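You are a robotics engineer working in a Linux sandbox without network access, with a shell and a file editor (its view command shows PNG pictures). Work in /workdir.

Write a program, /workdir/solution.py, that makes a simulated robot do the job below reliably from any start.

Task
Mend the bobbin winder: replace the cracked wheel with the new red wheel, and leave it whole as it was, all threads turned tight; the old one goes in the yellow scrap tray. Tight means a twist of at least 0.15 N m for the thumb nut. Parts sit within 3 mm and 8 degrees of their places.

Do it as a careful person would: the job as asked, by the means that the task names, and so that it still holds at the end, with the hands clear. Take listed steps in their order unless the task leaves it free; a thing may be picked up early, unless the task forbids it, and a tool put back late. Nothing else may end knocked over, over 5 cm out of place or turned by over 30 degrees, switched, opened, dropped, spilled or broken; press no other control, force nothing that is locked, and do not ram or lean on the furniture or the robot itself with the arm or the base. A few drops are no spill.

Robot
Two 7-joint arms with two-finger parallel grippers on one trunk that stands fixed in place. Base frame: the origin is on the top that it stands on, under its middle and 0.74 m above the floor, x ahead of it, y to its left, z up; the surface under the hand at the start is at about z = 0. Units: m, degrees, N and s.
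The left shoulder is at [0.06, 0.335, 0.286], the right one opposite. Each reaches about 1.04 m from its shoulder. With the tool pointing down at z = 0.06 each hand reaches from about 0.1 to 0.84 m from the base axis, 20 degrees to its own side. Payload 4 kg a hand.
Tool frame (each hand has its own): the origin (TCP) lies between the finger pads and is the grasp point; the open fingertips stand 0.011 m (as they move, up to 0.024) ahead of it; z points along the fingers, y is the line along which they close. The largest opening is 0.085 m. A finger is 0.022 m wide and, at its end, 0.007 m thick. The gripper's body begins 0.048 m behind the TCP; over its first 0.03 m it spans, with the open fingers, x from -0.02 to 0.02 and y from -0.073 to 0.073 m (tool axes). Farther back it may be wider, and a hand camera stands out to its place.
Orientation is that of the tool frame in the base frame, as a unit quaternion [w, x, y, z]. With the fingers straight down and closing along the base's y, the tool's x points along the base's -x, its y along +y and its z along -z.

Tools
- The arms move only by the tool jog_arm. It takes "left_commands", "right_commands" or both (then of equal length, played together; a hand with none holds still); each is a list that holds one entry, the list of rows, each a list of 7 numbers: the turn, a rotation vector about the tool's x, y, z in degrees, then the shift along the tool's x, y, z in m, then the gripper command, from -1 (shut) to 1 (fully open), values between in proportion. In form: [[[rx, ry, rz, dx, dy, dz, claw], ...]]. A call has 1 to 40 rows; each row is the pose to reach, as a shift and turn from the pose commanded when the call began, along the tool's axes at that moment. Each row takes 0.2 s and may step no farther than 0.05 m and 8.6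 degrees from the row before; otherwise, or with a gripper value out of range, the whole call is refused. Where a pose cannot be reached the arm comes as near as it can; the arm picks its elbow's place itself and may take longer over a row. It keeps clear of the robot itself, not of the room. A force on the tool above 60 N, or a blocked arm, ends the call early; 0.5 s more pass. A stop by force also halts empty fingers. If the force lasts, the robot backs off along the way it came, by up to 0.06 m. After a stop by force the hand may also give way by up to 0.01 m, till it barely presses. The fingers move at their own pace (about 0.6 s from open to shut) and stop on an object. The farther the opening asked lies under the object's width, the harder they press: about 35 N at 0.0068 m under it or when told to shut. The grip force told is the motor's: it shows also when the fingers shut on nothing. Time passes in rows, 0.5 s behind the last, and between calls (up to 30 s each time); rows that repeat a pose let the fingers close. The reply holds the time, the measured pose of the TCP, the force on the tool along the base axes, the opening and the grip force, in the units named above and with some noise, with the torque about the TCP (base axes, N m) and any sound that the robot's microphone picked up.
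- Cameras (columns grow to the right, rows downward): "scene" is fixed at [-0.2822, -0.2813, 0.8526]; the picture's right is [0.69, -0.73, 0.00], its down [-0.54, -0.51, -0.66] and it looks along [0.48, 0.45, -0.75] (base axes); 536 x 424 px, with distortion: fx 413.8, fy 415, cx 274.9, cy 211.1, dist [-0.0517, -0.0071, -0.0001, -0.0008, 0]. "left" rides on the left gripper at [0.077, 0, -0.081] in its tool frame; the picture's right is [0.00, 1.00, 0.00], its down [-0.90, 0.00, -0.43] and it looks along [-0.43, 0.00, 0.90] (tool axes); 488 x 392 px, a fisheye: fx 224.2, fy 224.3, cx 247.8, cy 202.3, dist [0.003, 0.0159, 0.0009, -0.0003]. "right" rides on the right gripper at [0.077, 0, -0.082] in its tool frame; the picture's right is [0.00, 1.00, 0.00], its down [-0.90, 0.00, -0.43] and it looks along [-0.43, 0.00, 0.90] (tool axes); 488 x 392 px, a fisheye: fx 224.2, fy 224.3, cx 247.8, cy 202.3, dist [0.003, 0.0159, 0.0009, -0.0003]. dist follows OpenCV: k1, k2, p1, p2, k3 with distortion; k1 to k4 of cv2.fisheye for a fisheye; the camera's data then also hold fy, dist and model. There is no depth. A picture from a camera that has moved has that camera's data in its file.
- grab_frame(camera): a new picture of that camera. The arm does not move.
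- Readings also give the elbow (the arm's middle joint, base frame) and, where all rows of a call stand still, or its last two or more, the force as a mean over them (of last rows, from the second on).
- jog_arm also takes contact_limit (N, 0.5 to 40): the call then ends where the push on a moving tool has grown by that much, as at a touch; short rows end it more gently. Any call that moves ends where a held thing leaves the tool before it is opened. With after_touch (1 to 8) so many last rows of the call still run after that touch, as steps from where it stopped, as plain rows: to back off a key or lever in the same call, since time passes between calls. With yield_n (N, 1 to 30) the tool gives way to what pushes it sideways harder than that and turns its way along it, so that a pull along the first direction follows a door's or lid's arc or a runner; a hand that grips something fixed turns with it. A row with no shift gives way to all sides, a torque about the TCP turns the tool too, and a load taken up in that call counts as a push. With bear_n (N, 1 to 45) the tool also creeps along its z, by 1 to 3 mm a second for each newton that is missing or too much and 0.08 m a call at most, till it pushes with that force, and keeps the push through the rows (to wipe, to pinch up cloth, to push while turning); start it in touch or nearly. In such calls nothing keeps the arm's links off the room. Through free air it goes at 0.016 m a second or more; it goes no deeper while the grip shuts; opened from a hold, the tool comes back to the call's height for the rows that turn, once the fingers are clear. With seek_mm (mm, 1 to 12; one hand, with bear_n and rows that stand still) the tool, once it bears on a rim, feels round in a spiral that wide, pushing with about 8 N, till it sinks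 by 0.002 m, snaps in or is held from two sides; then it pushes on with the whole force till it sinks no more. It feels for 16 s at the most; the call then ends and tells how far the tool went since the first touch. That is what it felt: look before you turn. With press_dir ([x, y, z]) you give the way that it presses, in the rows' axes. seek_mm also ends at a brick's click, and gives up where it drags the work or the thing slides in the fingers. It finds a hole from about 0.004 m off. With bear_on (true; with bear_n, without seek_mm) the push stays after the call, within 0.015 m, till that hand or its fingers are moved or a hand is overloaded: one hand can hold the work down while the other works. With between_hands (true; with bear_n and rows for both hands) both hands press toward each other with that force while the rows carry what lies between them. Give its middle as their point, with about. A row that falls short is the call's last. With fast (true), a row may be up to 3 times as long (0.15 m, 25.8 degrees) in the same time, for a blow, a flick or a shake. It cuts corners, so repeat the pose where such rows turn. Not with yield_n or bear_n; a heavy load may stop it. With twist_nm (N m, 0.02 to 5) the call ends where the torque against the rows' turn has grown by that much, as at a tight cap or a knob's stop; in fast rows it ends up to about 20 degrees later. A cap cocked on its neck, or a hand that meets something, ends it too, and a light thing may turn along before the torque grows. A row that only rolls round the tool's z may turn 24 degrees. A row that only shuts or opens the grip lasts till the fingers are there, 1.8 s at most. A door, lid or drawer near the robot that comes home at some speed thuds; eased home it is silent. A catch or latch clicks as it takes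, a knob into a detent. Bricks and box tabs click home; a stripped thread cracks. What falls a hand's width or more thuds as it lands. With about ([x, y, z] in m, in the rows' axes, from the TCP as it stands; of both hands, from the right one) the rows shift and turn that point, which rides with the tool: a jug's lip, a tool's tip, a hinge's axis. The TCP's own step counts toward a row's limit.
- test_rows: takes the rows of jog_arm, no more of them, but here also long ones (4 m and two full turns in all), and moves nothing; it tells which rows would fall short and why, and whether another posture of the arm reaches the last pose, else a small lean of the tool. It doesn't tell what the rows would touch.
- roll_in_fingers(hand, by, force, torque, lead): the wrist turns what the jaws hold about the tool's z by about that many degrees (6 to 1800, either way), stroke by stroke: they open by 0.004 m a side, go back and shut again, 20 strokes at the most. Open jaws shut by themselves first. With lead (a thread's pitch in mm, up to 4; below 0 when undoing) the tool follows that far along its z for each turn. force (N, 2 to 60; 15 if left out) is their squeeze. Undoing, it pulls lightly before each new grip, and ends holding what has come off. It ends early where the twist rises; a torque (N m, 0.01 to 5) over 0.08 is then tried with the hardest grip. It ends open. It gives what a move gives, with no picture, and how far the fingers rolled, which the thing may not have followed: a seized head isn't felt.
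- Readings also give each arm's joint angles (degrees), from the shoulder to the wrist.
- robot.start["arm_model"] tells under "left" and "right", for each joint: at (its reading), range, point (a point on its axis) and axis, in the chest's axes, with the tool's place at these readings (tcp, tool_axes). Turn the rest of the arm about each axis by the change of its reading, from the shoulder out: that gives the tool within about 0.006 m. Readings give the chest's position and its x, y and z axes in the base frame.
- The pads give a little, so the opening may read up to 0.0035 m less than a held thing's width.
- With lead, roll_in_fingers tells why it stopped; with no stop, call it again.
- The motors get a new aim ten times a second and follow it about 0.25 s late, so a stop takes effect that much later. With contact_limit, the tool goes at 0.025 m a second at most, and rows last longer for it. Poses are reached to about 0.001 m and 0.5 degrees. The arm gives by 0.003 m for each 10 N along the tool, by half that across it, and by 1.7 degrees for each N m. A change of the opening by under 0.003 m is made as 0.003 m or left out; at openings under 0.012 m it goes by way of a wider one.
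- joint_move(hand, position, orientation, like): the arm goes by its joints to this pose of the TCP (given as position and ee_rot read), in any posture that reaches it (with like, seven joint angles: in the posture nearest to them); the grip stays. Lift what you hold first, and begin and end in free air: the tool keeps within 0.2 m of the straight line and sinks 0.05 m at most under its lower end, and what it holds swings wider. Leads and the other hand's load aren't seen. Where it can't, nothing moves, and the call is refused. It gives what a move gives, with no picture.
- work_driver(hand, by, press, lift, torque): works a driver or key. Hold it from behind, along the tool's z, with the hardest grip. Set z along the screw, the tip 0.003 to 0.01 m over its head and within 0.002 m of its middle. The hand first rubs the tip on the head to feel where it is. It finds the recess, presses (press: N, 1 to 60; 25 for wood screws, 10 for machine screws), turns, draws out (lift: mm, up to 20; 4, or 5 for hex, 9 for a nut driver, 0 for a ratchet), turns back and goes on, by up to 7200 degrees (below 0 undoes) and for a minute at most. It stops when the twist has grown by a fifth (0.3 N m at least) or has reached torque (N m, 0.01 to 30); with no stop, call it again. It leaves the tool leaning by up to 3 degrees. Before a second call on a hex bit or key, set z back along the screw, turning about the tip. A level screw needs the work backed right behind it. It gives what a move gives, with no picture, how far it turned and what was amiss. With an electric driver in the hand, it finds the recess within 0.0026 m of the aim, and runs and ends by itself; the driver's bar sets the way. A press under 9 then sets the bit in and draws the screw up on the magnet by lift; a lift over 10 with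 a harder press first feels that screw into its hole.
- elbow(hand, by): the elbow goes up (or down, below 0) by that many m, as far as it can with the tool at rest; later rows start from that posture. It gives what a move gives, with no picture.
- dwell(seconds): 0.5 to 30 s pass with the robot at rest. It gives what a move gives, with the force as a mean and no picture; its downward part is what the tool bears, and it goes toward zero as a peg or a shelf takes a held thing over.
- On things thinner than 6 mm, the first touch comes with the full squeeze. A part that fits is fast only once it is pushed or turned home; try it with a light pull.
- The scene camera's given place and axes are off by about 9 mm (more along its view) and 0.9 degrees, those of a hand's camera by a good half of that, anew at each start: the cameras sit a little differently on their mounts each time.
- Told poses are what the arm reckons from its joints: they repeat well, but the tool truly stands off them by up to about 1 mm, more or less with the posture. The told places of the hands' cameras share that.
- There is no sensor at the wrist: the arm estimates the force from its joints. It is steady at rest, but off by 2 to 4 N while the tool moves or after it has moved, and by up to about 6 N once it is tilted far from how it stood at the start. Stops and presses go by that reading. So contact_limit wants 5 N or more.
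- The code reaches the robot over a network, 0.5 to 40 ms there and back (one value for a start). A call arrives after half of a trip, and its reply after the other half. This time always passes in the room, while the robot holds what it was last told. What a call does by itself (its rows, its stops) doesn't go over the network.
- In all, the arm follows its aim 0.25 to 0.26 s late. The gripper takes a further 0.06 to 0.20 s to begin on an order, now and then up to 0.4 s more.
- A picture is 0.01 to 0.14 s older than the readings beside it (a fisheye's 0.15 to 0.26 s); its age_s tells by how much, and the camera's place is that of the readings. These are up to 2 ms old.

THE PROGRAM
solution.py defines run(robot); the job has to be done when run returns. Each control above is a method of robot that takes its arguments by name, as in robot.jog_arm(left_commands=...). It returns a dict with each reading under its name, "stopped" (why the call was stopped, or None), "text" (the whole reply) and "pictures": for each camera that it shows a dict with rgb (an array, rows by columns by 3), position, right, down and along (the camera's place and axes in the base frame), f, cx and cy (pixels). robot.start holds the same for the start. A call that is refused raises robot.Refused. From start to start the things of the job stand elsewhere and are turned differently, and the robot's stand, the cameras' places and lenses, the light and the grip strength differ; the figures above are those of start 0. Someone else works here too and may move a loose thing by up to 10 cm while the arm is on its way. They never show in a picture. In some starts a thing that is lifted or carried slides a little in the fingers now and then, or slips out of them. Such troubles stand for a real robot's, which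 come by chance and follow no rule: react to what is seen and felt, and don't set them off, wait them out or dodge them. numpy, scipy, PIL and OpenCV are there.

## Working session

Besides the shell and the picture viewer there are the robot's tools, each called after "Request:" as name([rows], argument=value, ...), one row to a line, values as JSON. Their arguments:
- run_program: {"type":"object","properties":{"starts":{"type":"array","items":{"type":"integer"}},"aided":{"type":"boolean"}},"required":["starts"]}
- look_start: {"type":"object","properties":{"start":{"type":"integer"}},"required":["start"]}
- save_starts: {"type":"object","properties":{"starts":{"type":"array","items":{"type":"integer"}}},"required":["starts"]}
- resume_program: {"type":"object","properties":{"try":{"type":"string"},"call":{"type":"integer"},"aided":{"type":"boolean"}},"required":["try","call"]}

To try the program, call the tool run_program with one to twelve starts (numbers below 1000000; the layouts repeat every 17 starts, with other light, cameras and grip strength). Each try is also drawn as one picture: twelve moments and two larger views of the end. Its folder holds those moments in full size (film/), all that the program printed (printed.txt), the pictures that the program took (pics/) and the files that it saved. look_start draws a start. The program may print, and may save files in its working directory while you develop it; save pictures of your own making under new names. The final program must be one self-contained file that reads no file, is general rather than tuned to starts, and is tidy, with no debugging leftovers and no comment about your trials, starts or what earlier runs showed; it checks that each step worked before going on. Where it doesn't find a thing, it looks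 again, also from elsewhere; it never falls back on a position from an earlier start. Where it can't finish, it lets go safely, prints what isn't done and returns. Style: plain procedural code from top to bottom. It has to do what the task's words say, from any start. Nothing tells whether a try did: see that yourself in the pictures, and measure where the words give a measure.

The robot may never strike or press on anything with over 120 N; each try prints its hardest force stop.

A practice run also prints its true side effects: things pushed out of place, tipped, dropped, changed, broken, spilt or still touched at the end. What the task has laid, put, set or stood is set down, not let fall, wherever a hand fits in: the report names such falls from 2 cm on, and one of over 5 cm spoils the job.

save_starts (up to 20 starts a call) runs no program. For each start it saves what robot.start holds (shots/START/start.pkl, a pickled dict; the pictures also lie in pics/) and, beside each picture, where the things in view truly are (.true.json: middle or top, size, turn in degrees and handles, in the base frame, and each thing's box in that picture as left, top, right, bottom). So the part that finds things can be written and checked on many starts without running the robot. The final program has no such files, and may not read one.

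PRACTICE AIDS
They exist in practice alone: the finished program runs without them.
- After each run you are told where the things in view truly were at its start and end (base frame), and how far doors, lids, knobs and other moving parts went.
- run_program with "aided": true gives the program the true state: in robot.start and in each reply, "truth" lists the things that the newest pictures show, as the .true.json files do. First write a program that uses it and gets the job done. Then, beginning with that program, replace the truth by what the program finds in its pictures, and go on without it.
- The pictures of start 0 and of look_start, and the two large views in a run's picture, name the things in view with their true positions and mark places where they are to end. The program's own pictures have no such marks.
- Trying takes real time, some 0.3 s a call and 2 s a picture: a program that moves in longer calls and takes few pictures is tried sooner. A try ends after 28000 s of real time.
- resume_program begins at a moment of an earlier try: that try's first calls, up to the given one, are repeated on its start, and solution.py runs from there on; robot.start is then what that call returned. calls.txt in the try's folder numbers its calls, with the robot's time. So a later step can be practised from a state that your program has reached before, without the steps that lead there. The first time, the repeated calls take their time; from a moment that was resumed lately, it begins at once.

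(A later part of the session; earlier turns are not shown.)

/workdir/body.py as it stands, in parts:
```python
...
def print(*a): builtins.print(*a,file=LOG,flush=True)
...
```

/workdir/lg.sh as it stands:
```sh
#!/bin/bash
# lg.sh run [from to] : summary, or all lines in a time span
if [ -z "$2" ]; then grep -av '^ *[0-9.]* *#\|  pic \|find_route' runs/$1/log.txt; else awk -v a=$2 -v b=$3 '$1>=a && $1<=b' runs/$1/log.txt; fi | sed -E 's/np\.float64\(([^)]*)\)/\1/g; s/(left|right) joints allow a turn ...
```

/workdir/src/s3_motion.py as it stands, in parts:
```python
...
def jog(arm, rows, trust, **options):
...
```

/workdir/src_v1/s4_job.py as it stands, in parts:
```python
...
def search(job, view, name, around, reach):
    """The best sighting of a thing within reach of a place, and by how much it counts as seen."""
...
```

```bash
cd /workdir && cat t16.py; python3 t16.py 018_start62 018_start79; W=200 ./lg.sh 018_start67 | grep -v approach | tail -32 | head -14; grep -ac leant runs/018*/log.txt
```

```text
import pickle,sys,numpy as np
for run in sys.argv[1:]:
    r=pickle.load(open(f'runs/{run}/recs.pkl','rb')); last={}
    for x in r:
        for t in x['truth']:
            if t['name'] in('leaflet','winder cover','yellow scrap tray') and not t.get('old'):
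                c=(*t['centre'],t['yaw'],t['tilt'])
                if t['name'] in last and np.abs(np.subtract(c,last[t['name']][0]))[:3].max()>0.002: print(run,t['name'],'between calls',last[t['name']][1],x['call'],last[t['name']][0],'->',c)
                last[t['name']]=(c,x['call'])
018_start62 leaflet between calls 30 71 (0.328, -0.098, 0.133, -36.0, 0) -> (0.32, -0.103, 0.133, -34.0, 0)
018_start62 winder cover between calls 80 221 (0.23, -0.252, 0.039, -45.0, 0) -> (0.035, -0.177, 0.005, -135.0, 0)
018_start79 leaflet between calls 32 72 (0.328, -0.098, 0.133, -36.0, 0) -> (0.319, -0.104, 0.133, -34.0, 0)
018_start79 winder cover between calls 72 219 (0.23, -0.252, 0.039, -45.0, 0) -> (0.035, -0.177, 0.005, -120.0, 0)
  71.5   test: left hand would fall short: row 2, 3 (row 2: the arm would meet the robot's body; short by 0.005 m and 0.0 degrees; no clear posture reaches the last pose from here; it d
  81.3 ===== take_off ('first nut',) real 134
  87.2 stroke_middle rel 60 
 190.4 lifts_off True {'first nut': 2255.613923521081, 'second nut': 0} 
 190.4 hold first nut [-0.4  0.  26.9] pitch 0 -> 0 
 201.9 ===== take_off ('second nut',) real 336
 210.1 stroke_middle rel 0 
 310.8 lifts_off True {'second nut': 2256.778970495559} 
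 310.8 hold second nut [-0.   0.  27.3] pitch 0 -> 0 
 330.3 ===== take_off ('cover',) real 501
 343.3 hold cover [ 0.3 -0.  25. ] pitch 0.0 -> 0 
 358.9 ===== scrap ('cracked wheel',) real 535
 367.5 hold cracked wheel [ 0.2  0.  26.2] pitch 0.0 -> 0 
 374.0 search_table ('tray', 0, [0.3077, -0.4088, 0.0, 10.6], 0.2, 'TRUE [0.311, -0.409] z[0.0, 0.025] yaw -171.0 tilt 0 d=[-3.3, 0.2]') 
runs/018_start62/log.txt:1
runs/018_start67/log.txt:0
runs/018_start68/log.txt:0
runs/018_start70/log.txt:0
runs/018_start74/log.txt:0
runs/018_start76/log.txt:0
runs/018_start78/log.txt:0
runs/018_start79/log.txt:3
runs/018_start80/log.txt:0
runs/018_start81/log.txt:0
runs/018_start83/log.txt:0
runs/018_start84/log.txt:0
```

```bash
cd /workdir && for d in runs/018_start*; do echo "== $d"; grep -a '!!\|REFUSED' $d/log.txt | grep -av tray | cut -c1-130 | head -8; done
```

```text
== runs/018_start62
  83.9 !! Setback the left hand did not get where it was sent in move
  95.6 !! Setback the left hand did not get where it was sent in move
== runs/018_start67
== runs/018_start68
 471.3 !! Setback the cracked wheel is not where it was in find
== runs/018_start70
== runs/018_start74
== runs/018_start76
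 332.4 !! Setback the cover slipped out of the fingers in follow
== runs/018_start78
== runs/018_start79
  90.1 !! Setback the left hand did not get where it was sent in move
== runs/018_start80
== runs/018_start81
== runs/018_start83
 447.8 !! Setback the cracked wheel is not where it was in find
 593.3 !! Setback the cracked wheel is not where it was in find
 744.7 !! Setback the cracked wheel is not where it was in find
 803.7 !! Setback the cracked wheel was not between the fingers in close_on
 914.8 !! Setback the cracked wheel was not between the fingers in close_on
== runs/018_start84
```

```bash
cd /workdir && W=260 ./lg.sh 018_start79 44 112 | grep -v "  pic" | cut -c1-250
```

```text
  44.0   #35 l jog 7  [0.2608, -0.2816, 0.1209, -45.4, -0.1] w 0.0367 0.1 F [0.9, 1.1, 2.3] el [0.14, -0.01, 0.52]  J[220.0, -170.0]
  44.0 approach left [0.2612, -0.2818, 0.0707, -45.2, 0.0] 
  44.9   #36 l jog 2  [0.2615, -0.2816, 0.0947, -45.0, -0.3] w 0.0364 0.1 F [0.0, -0.8, 1.8] el [0.14, -0.01, 0.51]  J[220.0, -170.0]
  47.0   #37 l jog 8 {'contact_limit': 8} [0.2615, -0.2818, 0.0708, -45.0, -0.1] w 0.0367 0.1 F [0.7, -1.1, 2.8] el [0.14, -0.02, 0.51]  J[220.0, -170.0]
  48.2   #38 l jog 1  [0.2615, -0.2817, 0.0703, -45.0, -0.1] w 0.0192 28.8 F [1.0, -0.9, 2.9] el [0.14, -0.02, 0.51]  J[220.0, -170.0]
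  48.2 hold bobbin [-0.1  0.  26.3] pitch 0.0 -> 0 
  50.1   #39 l jog 7 {'contact_limit': 16} [0.2622, -0.2814, 0.0864, -45.0, -0.1] w 0.0192 28.6 F [1.8, -1.1, 1.2] el [0.14, -0.02, 0.51]  J[220.0, -170.0]
  51.0   #40 l jog 2  [0.2623, -0.2812, 0.0967, -45.0, -0.1] w 0.0192 29.0 F [0.4, -0.9, 0.9] el [0.14, -0.01, 0.52]  J[220.0, -170.0]
  51.0 find_route [[0.227, -0.295, 0.115, -72.6, -0.1], [0.186, -0.311, 0.061, -120.0, 0.0]] 
  51.0   test: left hand would fall short: row 4 (row 4: the arm would meet the robot's body; short by 0.036 m and 1.0 degrees; no clear posture reaches the last pose from here; it does
  51.0 find_route [[0.237, -0.311, 0.106, -45.6, -0.1], [0.186, -0.311, 0.061, -120.0, 0.0]] 
  51.0   test: left hand would fall short: row 4 (row 4: the arm would meet the robot's body; short by 0.036 m and 1.0 degrees; no clear posture reaches the last pose from here; it does
  51.0 find_route [[0.32, -0.249, 0.126, -45.0, -0.0], [0.366, -0.296, 0.061, -135.0, 0.0]] 
  53.1   #44 l jog 5  [0.3199, -0.2484, 0.1267, -45.0, -0.1] w 0.0192 28.9 F [-0.1, -0.7, 0.8] el [0.17, 0.01, 0.53]  J[210.0, -180.0]
  55.0   #45 l jog 7  [0.343, -0.2727, 0.0941, -89.7, 0.2] w 0.0192 29.2 F [-1.0, 0.2, 2.0] el [0.21, -0.0, 0.5]  J[160.0, -220.0]
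  56.9   #46 l jog 7  [0.3665, -0.2964, 0.061, 225.2, -0.3] w 0.0192 28.3 F [0.8, 0.5, 2.0] el [0.24, -0.02, 0.44]  J[110.0, -260.0]
  56.9 approach left [0.3659, -0.2963, 0.0263, 225.0, 0.0] 
  60.9   #47 l jog 18 {'contact_limit': 6} [0.3656, -0.297, 0.0263, 224.7, -0.3] w 0.0192 28.6 F [-0.8, -1.3, 2.9] el [0.24, -0.02, 0.43] STOP row 18 : touchJ[110.0, -260.0]
  62.0   #48 l jog 1  [0.366, -0.2961, 0.0261, 224.7, -0.3] w 0.0337 0.0 F [-0.9, -1.1, 2.0] el [0.24, -0.02, 0.43]  J[110.0, -260.0]
  63.6   #49 l jog 5  [0.366, -0.2952, 0.0766, 225.2, 0.2] w 0.0337 0.0 F [-0.8, 0.0, 2.0] el [0.24, -0.01, 0.45]  J[110.0, -260.0]
  63.6 ===== take_off ('crank',) real 107
  63.6 find_route [[0.256, -0.25, 0.138, -135.2, 0.0], [0.21, -0.231, 0.119, -135.2, 0.0]] 
  65.8   #51 l jog 6  [0.2562, -0.2493, 0.1383, 224.7, 0.4] w 0.0568 0.1 F [0.2, 0.8, 2.0] el [0.18, 0.04, 0.56]  J[130.0, -270.0]
  66.9   #52 l jog 3  [0.2103, -0.2305, 0.1191, 224.8, -0.3] w 0.0568 0.0 F [-0.9, -0.9, 0.2] el [0.16, 0.04, 0.58]  J[150.0, -260.0]
  66.9 approach left [0.2105, -0.2307, 0.0693, -135.2, 0.0] 
  67.8   #53 l jog 2  [0.2104, -0.2302, 0.0942, 224.8, 0.0] w 0.0568 0.0 F [-0.8, 1.0, 1.7] el [0.16, 0.03, 0.57]  J[150.0, -270.0]
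  69.9   #54 l jog 8 {'contact_limit': 8} [0.2108, -0.2301, 0.0687, 224.8, 0.0] w 0.0568 0.0 F [0.3, 1.3, 3.3] el [0.16, 0.02, 0.56]  J[150.0, -270.0]
  71.0   #55 l jog 1  [0.2111, -0.2302, 0.0697, 224.8, 0.2] w 0.0405 28.2 F [0.0, 0.7, 2.5] el [0.16, 0.02, 0.56]  J[150.0, -270.0]
  71.0 hold crank [ 0.7  0.  25.7] pitch 0.0 -> 0 
  72.8   #56 l jog 6 {'contact_limit': 16} [0.2112, -0.2302, 0.0826, 224.8, 0.2] w 0.0405 29.1 F [0.1, -0.3, 1.8] el [0.16, 0.03, 0.56]  J[150.0, -270.0]
  73.7   #57 l jog 2  [0.2112, -0.23, 0.0922, 224.8, 0.2] w 0.0405 28.9 F [0.7, -0.2, 2.2] el [0.16, 0.03, 0.57]  J[150.0, -270.0]
  73.7 find_route [[0.194, -0.285, 0.108, -117.9, 0.0], [0.186, -0.311, 0.061, -120.2, 0.0]] 
  73.7   test: left hand would fall short: row 3 (row 3: the arm would meet the robot's body; short by 0.037 m and 0.0 degrees; no clear posture reaches the last pose from here; it does
  73.7 find_route [[0.209, -0.276, 0.107, -121.7, 0.2], [0.186, -0.311, 0.061, -120.2, 0.0]] 
  73.7   test: left hand would fall short: row 3 (row 3: the arm would meet the robot's body; short by 0.037 m and 0.0 degrees; no clear posture reaches the last pose from here; it does
  73.7 find_route [[0.201, -0.249, 0.126, -50.7, 0.0], [0.17, -0.311, 0.061, -15.2, 0.0]] 
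  76.1   #61 l jog 7  [0.2059, -0.2394, 0.1088, 267.0, 0.1] w 0.0405 28.3 F [0.7, 1.1, -0.1] el [0.13, 0.03, 0.57]  J[190.0, -220.0]
  78.2   #62 l jog 7  [0.201, -0.2491, 0.1258, -50.4, 0.0] w 0.0405 28.6 F [1.2, 0.2, 0.4] el [0.1, 0.02, 0.57]  J[230.0, -180.0]
  79.9   #63 l jog 6  [0.1702, -0.3103, 0.0608, -15.9, 0.3] w 0.0405 28.6 F [-1.3, -0.4, 2.0] el [0.07, -0.04, 0.49]  J[20.0, 0.0]
  79.9 approach left [0.1703, -0.3111, 0.0257, -15.2, 0.0] 
  84.8   #64 l jog 18 {'contact_limit': 6} [0.1708, -0.3112, 0.0258, -15.5, -0.1] w 0.0405 29.4 F [0.3, -1.1, 3.4] el [0.12, -0.04, 0.48] STOP row 17 : touchJ[20.0, 0.0]
  85.7   #65 l jog 1  [0.1708, -0.3112, 0.0257, -15.5, -0.1] w 0.0544 0.2 F [0.1, -1.0, 2.6] el [0.12, -0.04, 0.48]  J[20.0, 0.0]
  90.1   #66 l jog 5  [0.172, -0.3113, 0.047, -15.5, 0.0] w 0.0544 0.1 F [-0.4, -1.1, 1.2] el [0.29, -0.02, 0.34]  left hand out of reach, approached as far as the arm can: row 2 (row 2: the arm would meet the robot's body; short by 0.005 m and 0.0 d
  90.1 !! Setback the left hand did not get where it was sent in move
  90.9   #67 l elb 0 {'by': 0.3} [0.1719, -0.3114, 0.047, -15.5, 0.0] w 0.0544 0.1 F [-0.3, -1.2, 1.3] el [0.29, -0.02, 0.34]  left hand out of reach, approached as far as the arm can: row 1 | the left upper arm leant on something, up to 8 N | hardes
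  92.7   #68 l jog 7  [0.1777, -0.3151, 0.063, -15.4, 0.8] w 0.0544 0.0 F [0.2, -0.3, 1.1] el [0.29, -0.02, 0.34] STOP row 1 : the arm was blocked (upper arm on something outside)J[30.0, -80.0] | the left upper arm leant on something, up to 65 N | ha
  93.9   #70 l jog 3  [0.1713, -0.3115, 0.09, -15.4, -0.1] w 0.0544 0.1 F [-0.1, -1.5, 0.1] el [0.28, -0.02, 0.36]  J[20.0, 0.0] | hardest press of base, trunk or arm so far: 63 N | stops so far: 1
  97.2   #71 l elb 0 {'by': 0.3} [0.1712, -0.3113, 0.0895, -15.4, -0.1] w 0.0544 0.0 F [-0.5, -1.1, 2.0] el [0.16, -0.02, 0.5]  left hand out of reach, approached as far as the arm can: row 1 | hardest press of base, trunk or arm so far: 63 N | stops
  97.2 approach left [0.1714, -0.3114, 0.0253, -15.5, 0.0] 
  97.2 search_table ('crank', 0, [0.1712, -0.3112, 0.0, 71.3], 0.39, 'TRUE [0.17, -0.312] z[0.0, 0.032] yaw 75.0 tilt 0 d=[1.2, 0.8]') 
  98.4   #73 l jog 3  [0.1709, -0.3107, 0.05, -15.4, -0.1] w 0.0544 0.1 F [-0.6, -0.7, 1.7] el [0.17, -0.02, 0.49]  J[20.0, 0.0] | hardest press of base, trunk or arm so far: 63 N | stops so far: 1
 100.3   #74 l jog 7 {'contact_limit': 8} [0.1715, -0.3112, 0.025, -15.4, -0.1] w 0.0544 0.0 F [0.2, -0.6, 2.4] el [0.17, -0.03, 0.47]  J[20.0, 0.0] | hardest press of base, trunk or arm so far: 63 N | stops so far: 1
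 101.9   #75 l jog 1  [0.1715, -0.3113, 0.0253, -15.4, -0.1] w 0.0405 29.0 F [0.3, -0.5, 2.4] el [0.17, -0.03, 0.47]  J[20.0, 0.0] | hardest press of base, trunk or arm so far: 63 N | stops so far: 1
 101.9 hold crank [-0.3  0.  25.3] pitch 0.0 -> 0 
 103.2   #76 l jog 4  [0.1715, -0.3116, 0.06, -15.4, -0.1] w 0.0405 28.5 F [-0.6, -0.7, 0.4] el [0.17, -0.02, 0.49]  J[20.0, 0.0] | hardest press of base, trunk or arm so far: 63 N | stops so far: 1
 103.2   test: left hand would fall short: row 2 (row 2: the arm would meet the robot's body; short by 0.032 m and 2.0 degrees; no clear posture reaches the last pose from here; it does
 103.2   test: left hand would fall short: row 2 (row 2: the arm would meet the robot's body; short by 0.032 m and 2.0 degrees; no clear posture reaches the last pose from here; it does
 103.2   test: left hand would fall short: row 1, 2 (row 1: the arm would meet the robot's body; short by 0.0 m and 32.0 degrees; another posture of the arm reaches the last pose)
 103.2 find_route [[0.183, -0.301, 0.06, 7.2, 0.0], [0.171, -0.311, 0.06, 18.1, 0.0]] 
 105.1   #81 l jog 4  [0.1833, -0.3013, 0.0605, 6.8, -0.0] w 0.0405 28.2 F [-0.3, 0.3, 2.8] el [0.16, -0.02, 0.5]  J[110.0, -110.0] | hardest press of base, trunk or arm so far: 63 N | stops so far: 1
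 106.2   #82 l jog 3  [0.1717, -0.3109, 0.0602, 18.1, -0.0] w 0.0405 28.5 F [0.2, 0.0, 2.5] el [0.15, -0.02, 0.5]  J[10.0, 0.0] | hardest press of base, trunk or arm so far: 63 N | stops so far: 1
 106.2 approach left [0.1712, -0.3112, 0.0253, 18.1, 0.0] 
 110.1   #83 l jog 18 {'contact_limit': 6} [0.1716, -0.3122, 0.0252, 18.1, -0.0] w 0.0405 28.7 F [-0.9, -0.3, 3.8] el [0.15, -0.03, 0.48] STOP row 17 : touchJ[10.0, 0.0] | hardest press of base, trunk or arm so far: 63 N | stops so far: 1
 111.0   #84 l jog 1  [0.1717, -0.3114, 0.025, 18.1, -0.0] w 0.0544 0.1 F [-1.1, -0.3, 2.5] el [0.15, -0.03, 0.48]  J[10.0, 0.0] | hardest press of base, trunk or arm so far: 63 N | stops so far: 1
```

View /workdir/runs/018_start79/film.png

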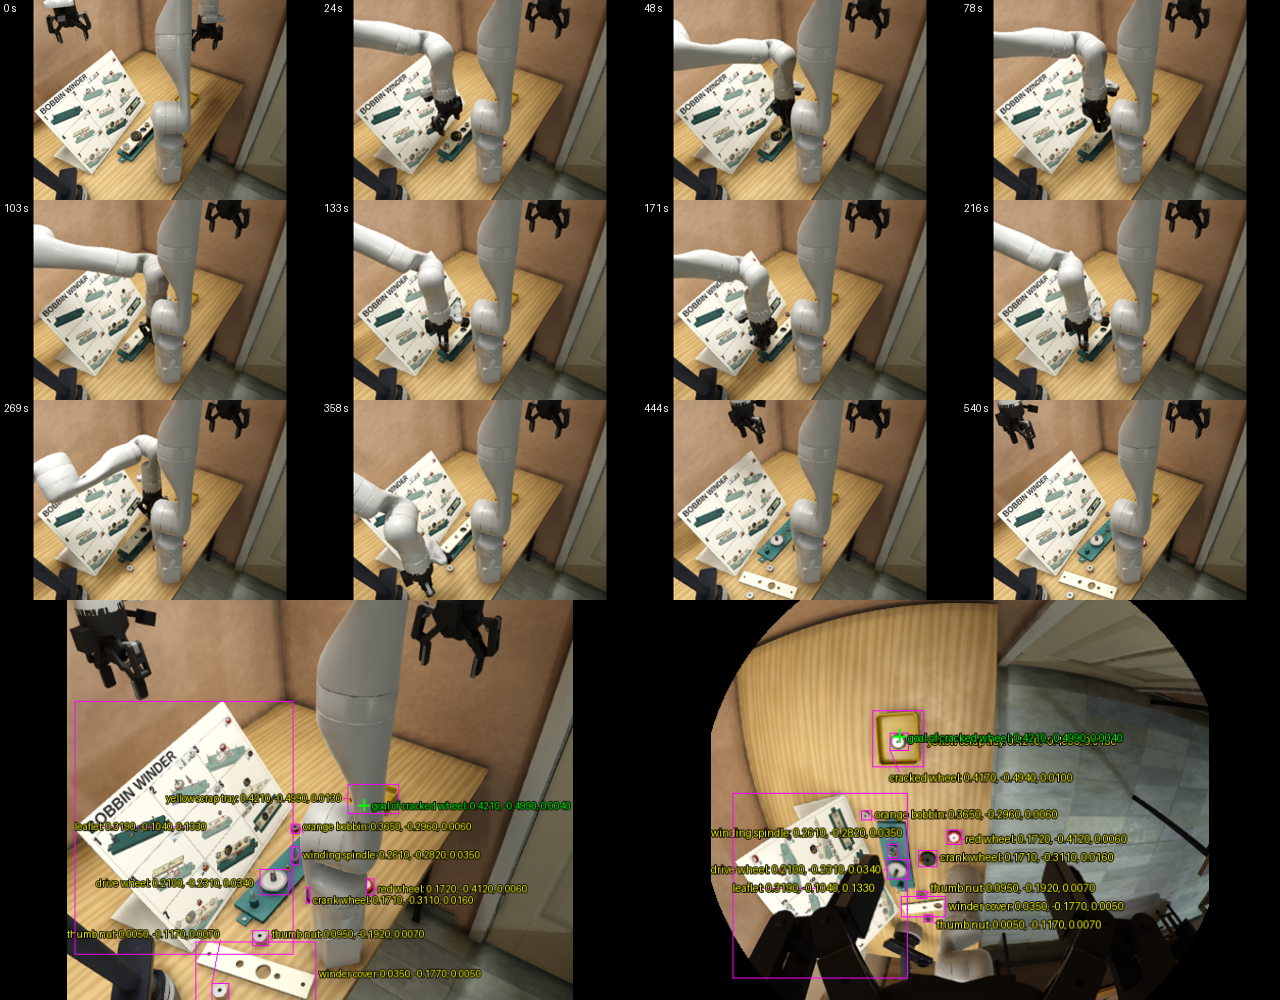

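```bash
cd /workdir && cat > t25.py <<'E'
import re,glob,sys,numpy as np,collections
rows=collections.defaultdict(list)
for f in sorted(glob.glob('runs/'+sys.argv[1]+'/log.txt')):
    for l in open(f,errors='ignore'):
        m=re.search(r"#(\d+) (l) jog.*?\[(.*?)\] w .* el \[(.*?)\].*tool's z of: \[(.*?)\]",l)
        if not m: continue
        p=[float(x) for x in m.group(3).split(',')]; el=[float(x) for x in m.group(4).split(',')]; J=[float(x) for x in m.group(5).split(',')]
        d=np.subtract(p[:2],[0.06,-0.333])
        if np.hypot(*d)<0.145 and abs(p[4])<3 and p[2]<0.13:
            w=np.subtract(p[:2],[0.06,0.333]); side=(np.cross(w/np.linalg.norm(w),np.subtract(el[:2],[0.06,0.333])))
            rows[(round(p[0]/0.005)*5,round(p[1]/0.005)*5,int(round(((p[3]+180)%360-180)/15)*15))].append((J[0]-J[1],side,'body' in l,p[2]))
for k,v in sorted(rows.items(),key=lambda kv:np.hypot(kv[0][0]-60,kv[0][1]+333)):
    v=np.array(v,float)
    if len(v)>=2: print(k,'d %.0f dir %.0f'%(np.hypot(k[0]-60,k[1]+333),np.degrees(np.arctan2(k[1]+333,k[0]-60))),'n',len(v),'Jspan min %d'%v[:,0].min(),'side %.2f..%.2f'%(v[:,1].min(),v[:,1].max()),'BODY'*int(v[:,2].any()))
E
python3 t25.py '01[3-8]*' 2>/dev/null | head -70
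```

```text
(-25, -270, 180) d 106 dir 143 n 5 Jspan min 20 side 0.20..0.20 
(-25, -265, 180) d 109 dir 141 n 6 Jspan min 20 side 0.19..0.20 
(170, -330, 45) d 110 dir 2 n 3 Jspan min 10 side 0.05..0.05 
(165, -300, -15) d 110 dir 17 n 3 Jspan min 10 side 0.14..0.14 BODY
(170, -325, 45) d 110 dir 4 n 2 Jspan min 10 side 0.05..0.05 
(100, -230, 30) d 110 dir 69 n 5 Jspan min 10 side -0.04..-0.01 
(170, -315, -15) d 111 dir 9 n 3 Jspan min 20 side 0.10..0.10 
(170, -315, 15) d 111 dir 9 n 2 Jspan min 0 side 0.02..0.11 BODY
(145, -260, 30) d 112 dir 41 n 8 Jspan min 10 side 0.12..0.15 
(170, -310, -15) d 112 dir 12 n 15 Jspan min 20 side -0.05..0.17 BODY
(170, -310, 15) d 112 dir 12 n 10 Jspan min 0 side -0.06..0.16 BODY
(70, -220, 60) d 113 dir 85 n 5 Jspan min 30 side -0.05..-0.05 
(170, -300, 15) d 115 dir 17 n 2 Jspan min 110 side -0.07..-0.07 
(120, -235, 15) d 115 dir 59 n 6 Jspan min 10 side -0.05..-0.00 
(120, -235, 30) d 115 dir 59 n 5 Jspan min 20 side -0.03..0.01 
(145, -255, 30) d 115 dir 43 n 2 Jspan min 110 side 0.13..0.13 
(-25, -255, 180) d 115 dir 137 n 4 Jspan min 90 side -0.02..-0.02 
(175, -320, -45) d 116 dir 6 n 5 Jspan min 110 side 0.05..0.06 
(170, -295, 15) d 116 dir 19 n 6 Jspan min 110 side -0.07..-0.03 
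(170, -295, 0) d 116 dir 19 n 4 Jspan min 110 side -0.02..-0.02 
(-35, -265, 150) d 117 dir 144 n 5 Jspan min 120 side 0.20..0.21 
(155, -265, 15) d 117 dir 36 n 2 Jspan min 50 side -0.04..-0.04 BODY
(25, -220, 135) d 118 dir 107 n 6 Jspan min 120 side 0.21..0.22 
(-35, -260, 150) d 120 dir 142 n 3 Jspan min 140 side 0.20..0.21 
(180, -310, 15) d 122 dir 11 n 4 Jspan min 110 side 0.02..0.15 
(180, -310, 0) d 122 dir 11 n 4 Jspan min 120 side 0.03..0.04 
(-30, -250, 165) d 122 dir 137 n 5 Jspan min 210 side 0.21..0.22 
(65, -210, 45) d 123 dir 88 n 6 Jspan min 80 side 0.12..0.13 
(70, -210, 60) d 123 dir 85 n 3 Jspan min 110 side -0.07..-0.07 
(-40, -260, 165) d 124 dir 144 n 4 Jspan min 130 side 0.20..0.21 
(-40, -260, 150) d 124 dir 144 n 3 Jspan min 130 side 0.20..0.21 
(75, -210, 60) d 124 dir 83 n 2 Jspan min 100 side -0.09..-0.07 
(20, -215, -135) d 125 dir 109 n 6 Jspan min 180 side 0.18..0.18 
(185, -340, -30) d 125 dir -3 n 10 Jspan min 140 side -0.03..0.05 
(185, -340, -15) d 125 dir -3 n 4 Jspan min 220 side 0.06..0.06 
(185, -355, -45) d 127 dir -10 n 103 Jspan min 100 side -0.07..0.10 
(185, -355, -60) d 127 dir -10 n 9 Jspan min 140 side -0.06..-0.01 
(185, -310, 45) d 127 dir 10 n 5 Jspan min 230 side -0.04..-0.04 
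(185, -360, -60) d 128 dir -12 n 3 Jspan min 240 side -0.05..-0.01 
(185, -360, -45) d 128 dir -12 n 74 Jspan min 140 side -0.06..0.09 
(95, -210, 45) d 128 dir 74 n 19 Jspan min 120 side -0.08..0.20 
(95, -210, 30) d 128 dir 74 n 11 Jspan min 150 side 0.14..0.15 
(95, -210, -45) d 128 dir 74 n 8 Jspan min 150 side 0.19..0.20 
(100, -210, 0) d 129 dir 72 n 6 Jspan min 150 side 0.16..0.17 
(100, -210, -45) d 129 dir 72 n 7 Jspan min 150 side 0.19..0.20 
(95, -205, 45) d 133 dir 75 n 15 Jspan min 130 side -0.07..0.15 
(190, -365, -45) d 134 dir -14 n 5 Jspan min 250 side 0.01..0.01 
(140, -220, 45) d 138 dir 55 n 6 Jspan min 140 side -0.10..-0.09 
(195, -365, -45) d 139 dir -13 n 4 Jspan min 250 side -0.06..-0.03 
(195, -365, -60) d 139 dir -13 n 8 Jspan min 260 side -0.04..-0.03 
(80, -195, -45) d 139 dir 82 n 8 Jspan min 130 side 0.01..0.23 
(200, -330, -120) d 140 dir 1 n 9 Jspan min 250 side 0.03..0.07 
(200, -340, -45) d 140 dir -3 n 10 Jspan min 270 side -0.07..-0.03 
(200, -340, -135) d 140 dir -3 n 5 Jspan min 250 side 0.05..0.07 
(200, -340, -120) d 140 dir -3 n 5 Jspan min 250 side 0.02..0.02 
(200, -345, -135) d 141 dir -5 n 4 Jspan min 230 side 0.08..0.08 
(200, -345, -75) d 141 dir -5 n 5 Jspan min 230 side 0.08..0.09 
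(200, -345, -45) d 141 dir -5 n 3 Jspan min 270 side -0.03..-0.03 
(200, -355, -135) d 142 dir -9 n 22 Jspan min 230 side 0.02..0.11 
(200, -355, 0) d 142 dir -9 n 9 Jspan min 230 side 0.09..0.10 
(200, -355, -60) d 142 dir -9 n 9 Jspan min 270 side 0.00..0.00 
(95, -195, -30) d 142 dir 76 n 7 Jspan min 140 side -0.01..0.14 
(200, -365, -30) d 144 dir -13 n 3 Jspan min 270 side -0.04..-0.04 
(20, -195, -135) d 144 dir 106 n 3 Jspan min 220 side 0.22..0.22 
(80, -190, -45) d 144 dir 82 n 37 Jspan min 0 side -0.10..0.23 
```

```bash
cd /workdir && for d in runs/018_start* runs/013_start*; do grep -a -B1 "test:.*body" $d/log.txt | grep -a find_route | sed -E 's/.*(\[[^]]*\])\] *$/\1/' ; done | sort | uniq -c | sort -rn | head -30;  W=200 ./lg.sh 018_start83 | awk '$1>=375' | grep -v "approach\|test:\|search_heaps\|', 90,\|', 95" | head -40
```

```text
      2 [0.231, -0.252, 0.109, -225.0, 0.0]
      2 [0.186, -0.312, 0.062, -119.3, 0.0]
      2 [0.186, -0.312, 0.06, -119.9, 0.0]
      2 [0.186, -0.311, 0.061, -120.2, 0.0]
      2 [0.186, -0.311, 0.061, -120.0, 0.0]
      2 [0.185, -0.312, 0.06, -120.2, 0.0]
      2 [0.171, -0.312, 0.06, -14.9, 0.0]
      2 [0.17, -0.313, 0.089, 10.4, 0.0]
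      2 [-0.2, -0.092, 0.13, -270.0, 0.0]
      2 [-0.2, -0.092, 0.13, -240.0, 0.0]
      2 [-0.16, -0.132, 0.19, -240.0, 0.0]
      2 [-0.16, -0.092, 0.16, -270.0, 0.0]
      2 [-0.16, -0.092, 0.16, -240.0, 0.0]
      2 [-0.16, -0.092, 0.13, -240.0, 0.0]
      2 [-0.12, -0.132, 0.19, -210.0, 0.0]
      1 [0.185, -0.356, 0.091, 75.4, 0.0]
      1 [0.184, -0.358, 0.091, 45.4, 0.0]
 378.9 search_table ('tray', 0, [0.2994, -0.4458, 0.0, -62.9], -0.1, 'TRUE [0.284, -0.416] z[0.0, 0.025] yaw -63.0 tilt 0 d=[15.4, -29.8]') 
 378.9 search_all ('tray', 0, [0.2994, -0.4458, 0.0, -62.9], -0.1, 'TRUE [0.284, -0.416] z[0.0, 0.025] yaw -63.0 tilt 0 d=[15.4, -29.8]') 
 378.9 search_table ('tray', 0, [0.2995, -0.446, 0.0, -62.9], -0.09, 'TRUE [0.284, -0.416] z[0.0, 0.025] yaw -63.0 tilt 0 d=[15.5, -30.0]') 
 388.1 search_table ('tray', 0, [0.2938, -0.4475, 0.0, -76.0], -0.05, 'TRUE [0.284, -0.416] z[0.0, 0.025] yaw -63.0 tilt 0 d=[9.8, -31.5]') 
 388.1 search_all ('tray', 0, [0.2938, -0.4475, 0.0, -76.0], -0.05, 'TRUE [0.284, -0.416] z[0.0, 0.025] yaw -63.0 tilt 0 d=[9.8, -31.5]') 
 399.2 search_table ('tray', 0, [0.2966, -0.4595, 0.0, -80.6], -0.05, 'TRUE [0.284, -0.416] z[0.0, 0.025] yaw -63.0 tilt 0 d=[12.6, -43.5]') 
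 407.1 search_table ('tray', 0, [0.2954, -0.4487, 0.0, -74.5], -0.09, 'TRUE [0.284, -0.416] z[0.0, 0.025] yaw -63.0 tilt 0 d=[11.4, -32.7]') 
 407.1 search_all ('tray', 0, [0.2954, -0.4487, 0.0, -74.5], -0.09, 'TRUE [0.284, -0.416] z[0.0, 0.025] yaw -63.0 tilt 0 d=[11.4, -32.7]') 
 417.8 search_table ('tray', 0, [0.3, -0.446, 0.0, -62.0], -0.18, 'TRUE [0.284, -0.416] z[0.0, 0.025] yaw -63.0 tilt 0 d=[16.0, -30.0]') 
 426.1 search_table ('tray', 0, [0.2938, -0.447, 0.0, -75.5], -0.1, 'TRUE [0.284, -0.416] z[0.0, 0.025] yaw -63.0 tilt 0 d=[9.8, -31.0]') 
 426.1 search_all ('tray', 0, [0.2938, -0.447, 0.0, -75.5], -0.1, 'TRUE [0.284, -0.416] z[0.0, 0.025] yaw -63.0 tilt 0 d=[9.8, -31.0]') 
 437.7 search_table ('tray', 0, [0.2938, -0.4483, 0.0, -67.8], -0.05, 'TRUE [0.284, -0.416] z[0.0, 0.025] yaw -63.0 tilt 0 d=[9.8, -32.3]') 
 445.3 search_table ('tray', 0, [0.2944, -0.4477, 0.0, -75.5], -0.09, 'TRUE [0.284, -0.416] z[0.0, 0.025] yaw -63.0 tilt 0 d=[10.4, -31.7]') 
 445.3 search_all ('tray', 0, [0.2944, -0.4477, 0.0, -75.5], -0.09, 'TRUE [0.284, -0.416] z[0.0, 0.025] yaw -63.0 tilt 0 d=[10.4, -31.7]') 
 447.8 search_table ('cracked wheel', 0, [0.2419, -0.3916, 0.0, 0.0], -0.2, 'TRUE [0.277, -0.402] z[0.004, 0.016] yaw -105.0 tilt 0 d=[-35.1, 10.4]') 
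 447.8 !! Setback the cracked wheel is not where it was in find
 456.1 search_table ('cracked wheel', 0, [0.2368, -0.391, 0.0, 0.0], -0.22, 'TRUE [0.277, -0.402] z[0.004, 0.016] yaw -105.0 tilt 0 d=[-40.2, 11.0]') 
 456.1 search_all ('cracked wheel', 0, [0.278, -0.401, 0.0109, 0.0], 0.21, 'TRUE [0.277, -0.402] z[0.004, 0.016] yaw -105.0 tilt 0 d=[1.0, 1.0]') 
 464.2 hold cracked wheel [-3.5  0.  27.3] pitch 16.0 -> 16 askew
 485.7 search_table ('cracked wheel', 0, [0.1853, -0.3119, 0.0, 0.0], 0.3, 'TRUE [0.186, -0.312] z[0.0, 0.012] yaw -180.0 tilt 0 d=[-0.7, 0.1]') 
 485.7 search_all ('cracked wheel', 0, [0.1853, -0.3119, 0.0, 0.0], 0.3, 'TRUE [0.186, -0.312] z[0.0, 0.012] yaw -180.0 tilt 0 d=[-0.7, 0.1]') 
 497.0 hold cracked wheel [ 0.2 -0.  25.8] pitch 0.0 -> 0 
 503.9 search_table ('tray', 0, [0.2851, -0.4151, 0.0, -61.8], 0.15, 'TRUE [0.284, -0.416] z[0.0, 0.025] yaw -63.0 tilt 0 d=[1.1, 0.9]') 
 503.9 !! Setback the tray is not where it was in find
 511.3 search_table ('tray', 0, [0.2823, -0.4161, 0.0, -63.9], 0.51, 'TRUE [0.284, -0.416] z[0.0, 0.025] yaw -63.0 tilt 0 d=[-1.7, -0.1]') 
 511.3 search_all ('tray', 0, [0.2823, -0.4161, 0.0, -63.9], 0.51, 'TRUE [0.284, -0.416] z[0.0, 0.025] yaw -63.0 tilt 0 d=[-1.7, -0.1]') 
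 513.4 search_table ('tray', 0, [0.2821, -0.4138, 0.0, -63.0], 0.34, 'TRUE [0.284, -0.416] z[0.0, 0.025] yaw -63.0 tilt 0 d=[-1.9, 2.2]') 
 520.1 search_table ('tray', 0, [0.2965, -0.4506, 0.0, -76.5], -0.18, 'TRUE [0.284, -0.416] z[0.0, 0.025] yaw -63.0 tilt 0 d=[12.5, -34.6]') 
 520.1 !! Setback the tray is not where it was in find
 527.0 search_table ('tray', 0, [0.2988, -0.4489, 0.0, -63.9], -0.09, 'TRUE [0.284, -0.416] z[0.0, 0.025] yaw -63.0 tilt 0 d=[14.8, -32.9]') 
 527.0 search_all ('tray', 0, [0.2988, -0.4489, 0.0, -63.9], -0.09, 'TRUE [0.284, -0.416] z[0.0, 0.025] yaw -63.0 tilt 0 d=[14.8, -32.9]') 
 527.0 search_table ('tray', 0, [0.2989, -0.449, 0.0, -63.9], -0.09, 'TRUE [0.284, -0.416] z[0.0, 0.025] yaw -63.0 tilt 0 d=[14.9, -33.0]') 
 533.6 search_table ('tray', 0, [0.2971, -0.4517, 0.0, -73.0], -0.1, 'TRUE [0.284, -0.416] z[0.0, 0.025] yaw -63.0 tilt 0 d=[13.1, -35.7]') 
 533.6 search_all ('tray', 0, [0.2971, -0.4517, 0.0, -73.0], -0.1, 'TRUE [0.284, -0.416] z[0.0, 0.025] yaw -63.0 tilt 0 d=[13.1, -35.7]') 
 545.2 search_table ('tray', 0, [0.2983, -0.4614, 0.0, -80.1], -0.06, 'TRUE [0.284, -0.416] z[0.0, 0.025] yaw -63.0 tilt 0 d=[14.3, -45.4]') 
 553.9 search_table ('tray', 0, [0.2993, -0.4427, 0.0, -52.4], -0.12, 'TRUE [0.284, -0.416] z[0.0, 0.025] yaw -63.0 tilt 0 d=[15.3, -26.7]') 
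 553.9 search_all ('tray', 0, [0.2993, -0.4427, 0.0, -52.4], -0.12, 'TRUE [0.284, -0.416] z[0.0, 0.025] yaw -63.0 tilt 0 d=[15.3, -26.7]') 
 565.4 search_table ('tray', 0, [0.309, -0.4513, 0.0, -54.1], -0.19, 'TRUE [0.284, -0.416] z[0.0, 0.025] yaw -63.0 tilt 0 d=[25.0, -35.3]') 
 573.7 search_table ('tray', 0, [0.2937, -0.4464, 0.0, 104.2], -0.09, 'TRUE [0.284, -0.416] z[0.0, 0.025] yaw -63.0 tilt 0 d=[9.7, -30.4]') 
 573.7 search_all ('tray', 0, [0.2937, -0.4464, 0.0, 104.2], -0.09, 'TRUE [0.284, -0.416] z[0.0, 0.025] yaw -63.0 tilt 0 d=[9.7, -30.4]') 
```

```bash
cd /workdir; ls; wc -l src/*.py; cat build.sh; cat rep.py
```

```text
body.py
build.sh
cam.py
col.py
dev.py
ev.py
fa.sh
fake.py
lay.py
lg.sh
lib0.py
mont.py
pics
rep.py
runs
shots
show.sh
shw.sh
solution.py
src
src_v1
src_v2
src_v3
start0
t1.py
t10.py
t11.py
t12.py
t13.py
t14.py
t15.py
t16.py
t17.py
t18.py
t19.py
t2.py
t20.py
t21.py
t22.py
t23.py
t24.py
t25.py
t3.py
t4.py
t5.py
t6.py
t7.py
t8.py
t9.py
t9b.py
t9c.py
v
   90 src/dbg.py
   57 src/harness.py
   15 src/s1_head.py
  240 src/s2_vision.py
  426 src/s3_motion.py
  770 src/s4_job.py
 1598 total
#!/bin/bash
cd /workdir/src; cat s1_head.py s2_vision.py s3_motion.py s4_job.py > ../solution.py
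[ "$1" = final ] || cat dbg.py >> ../solution.py
[ "$1" = harness ] && cat harness.py >> ../solution.py
cd ..; python3 -c "compile(open('solution.py').read(),'s','exec')" && wc -l solution.py
class Edit:
    def __init__(s,p): s.p='/workdir/src/'+p; s.s=open(s.p).read()
    def __call__(s,a,b):
        assert s.s.count(a)==1,(s.s.count(a),a); s.s=s.s.replace(a,b); open(s.p,'w').write(s.s)
    def between(s,a,b,new):
        i=s.s.index(a); j=s.s.index(b,i); s.s=s.s[:i]+new+s.s[j:]; open(s.p,'w').write(s.s)
```

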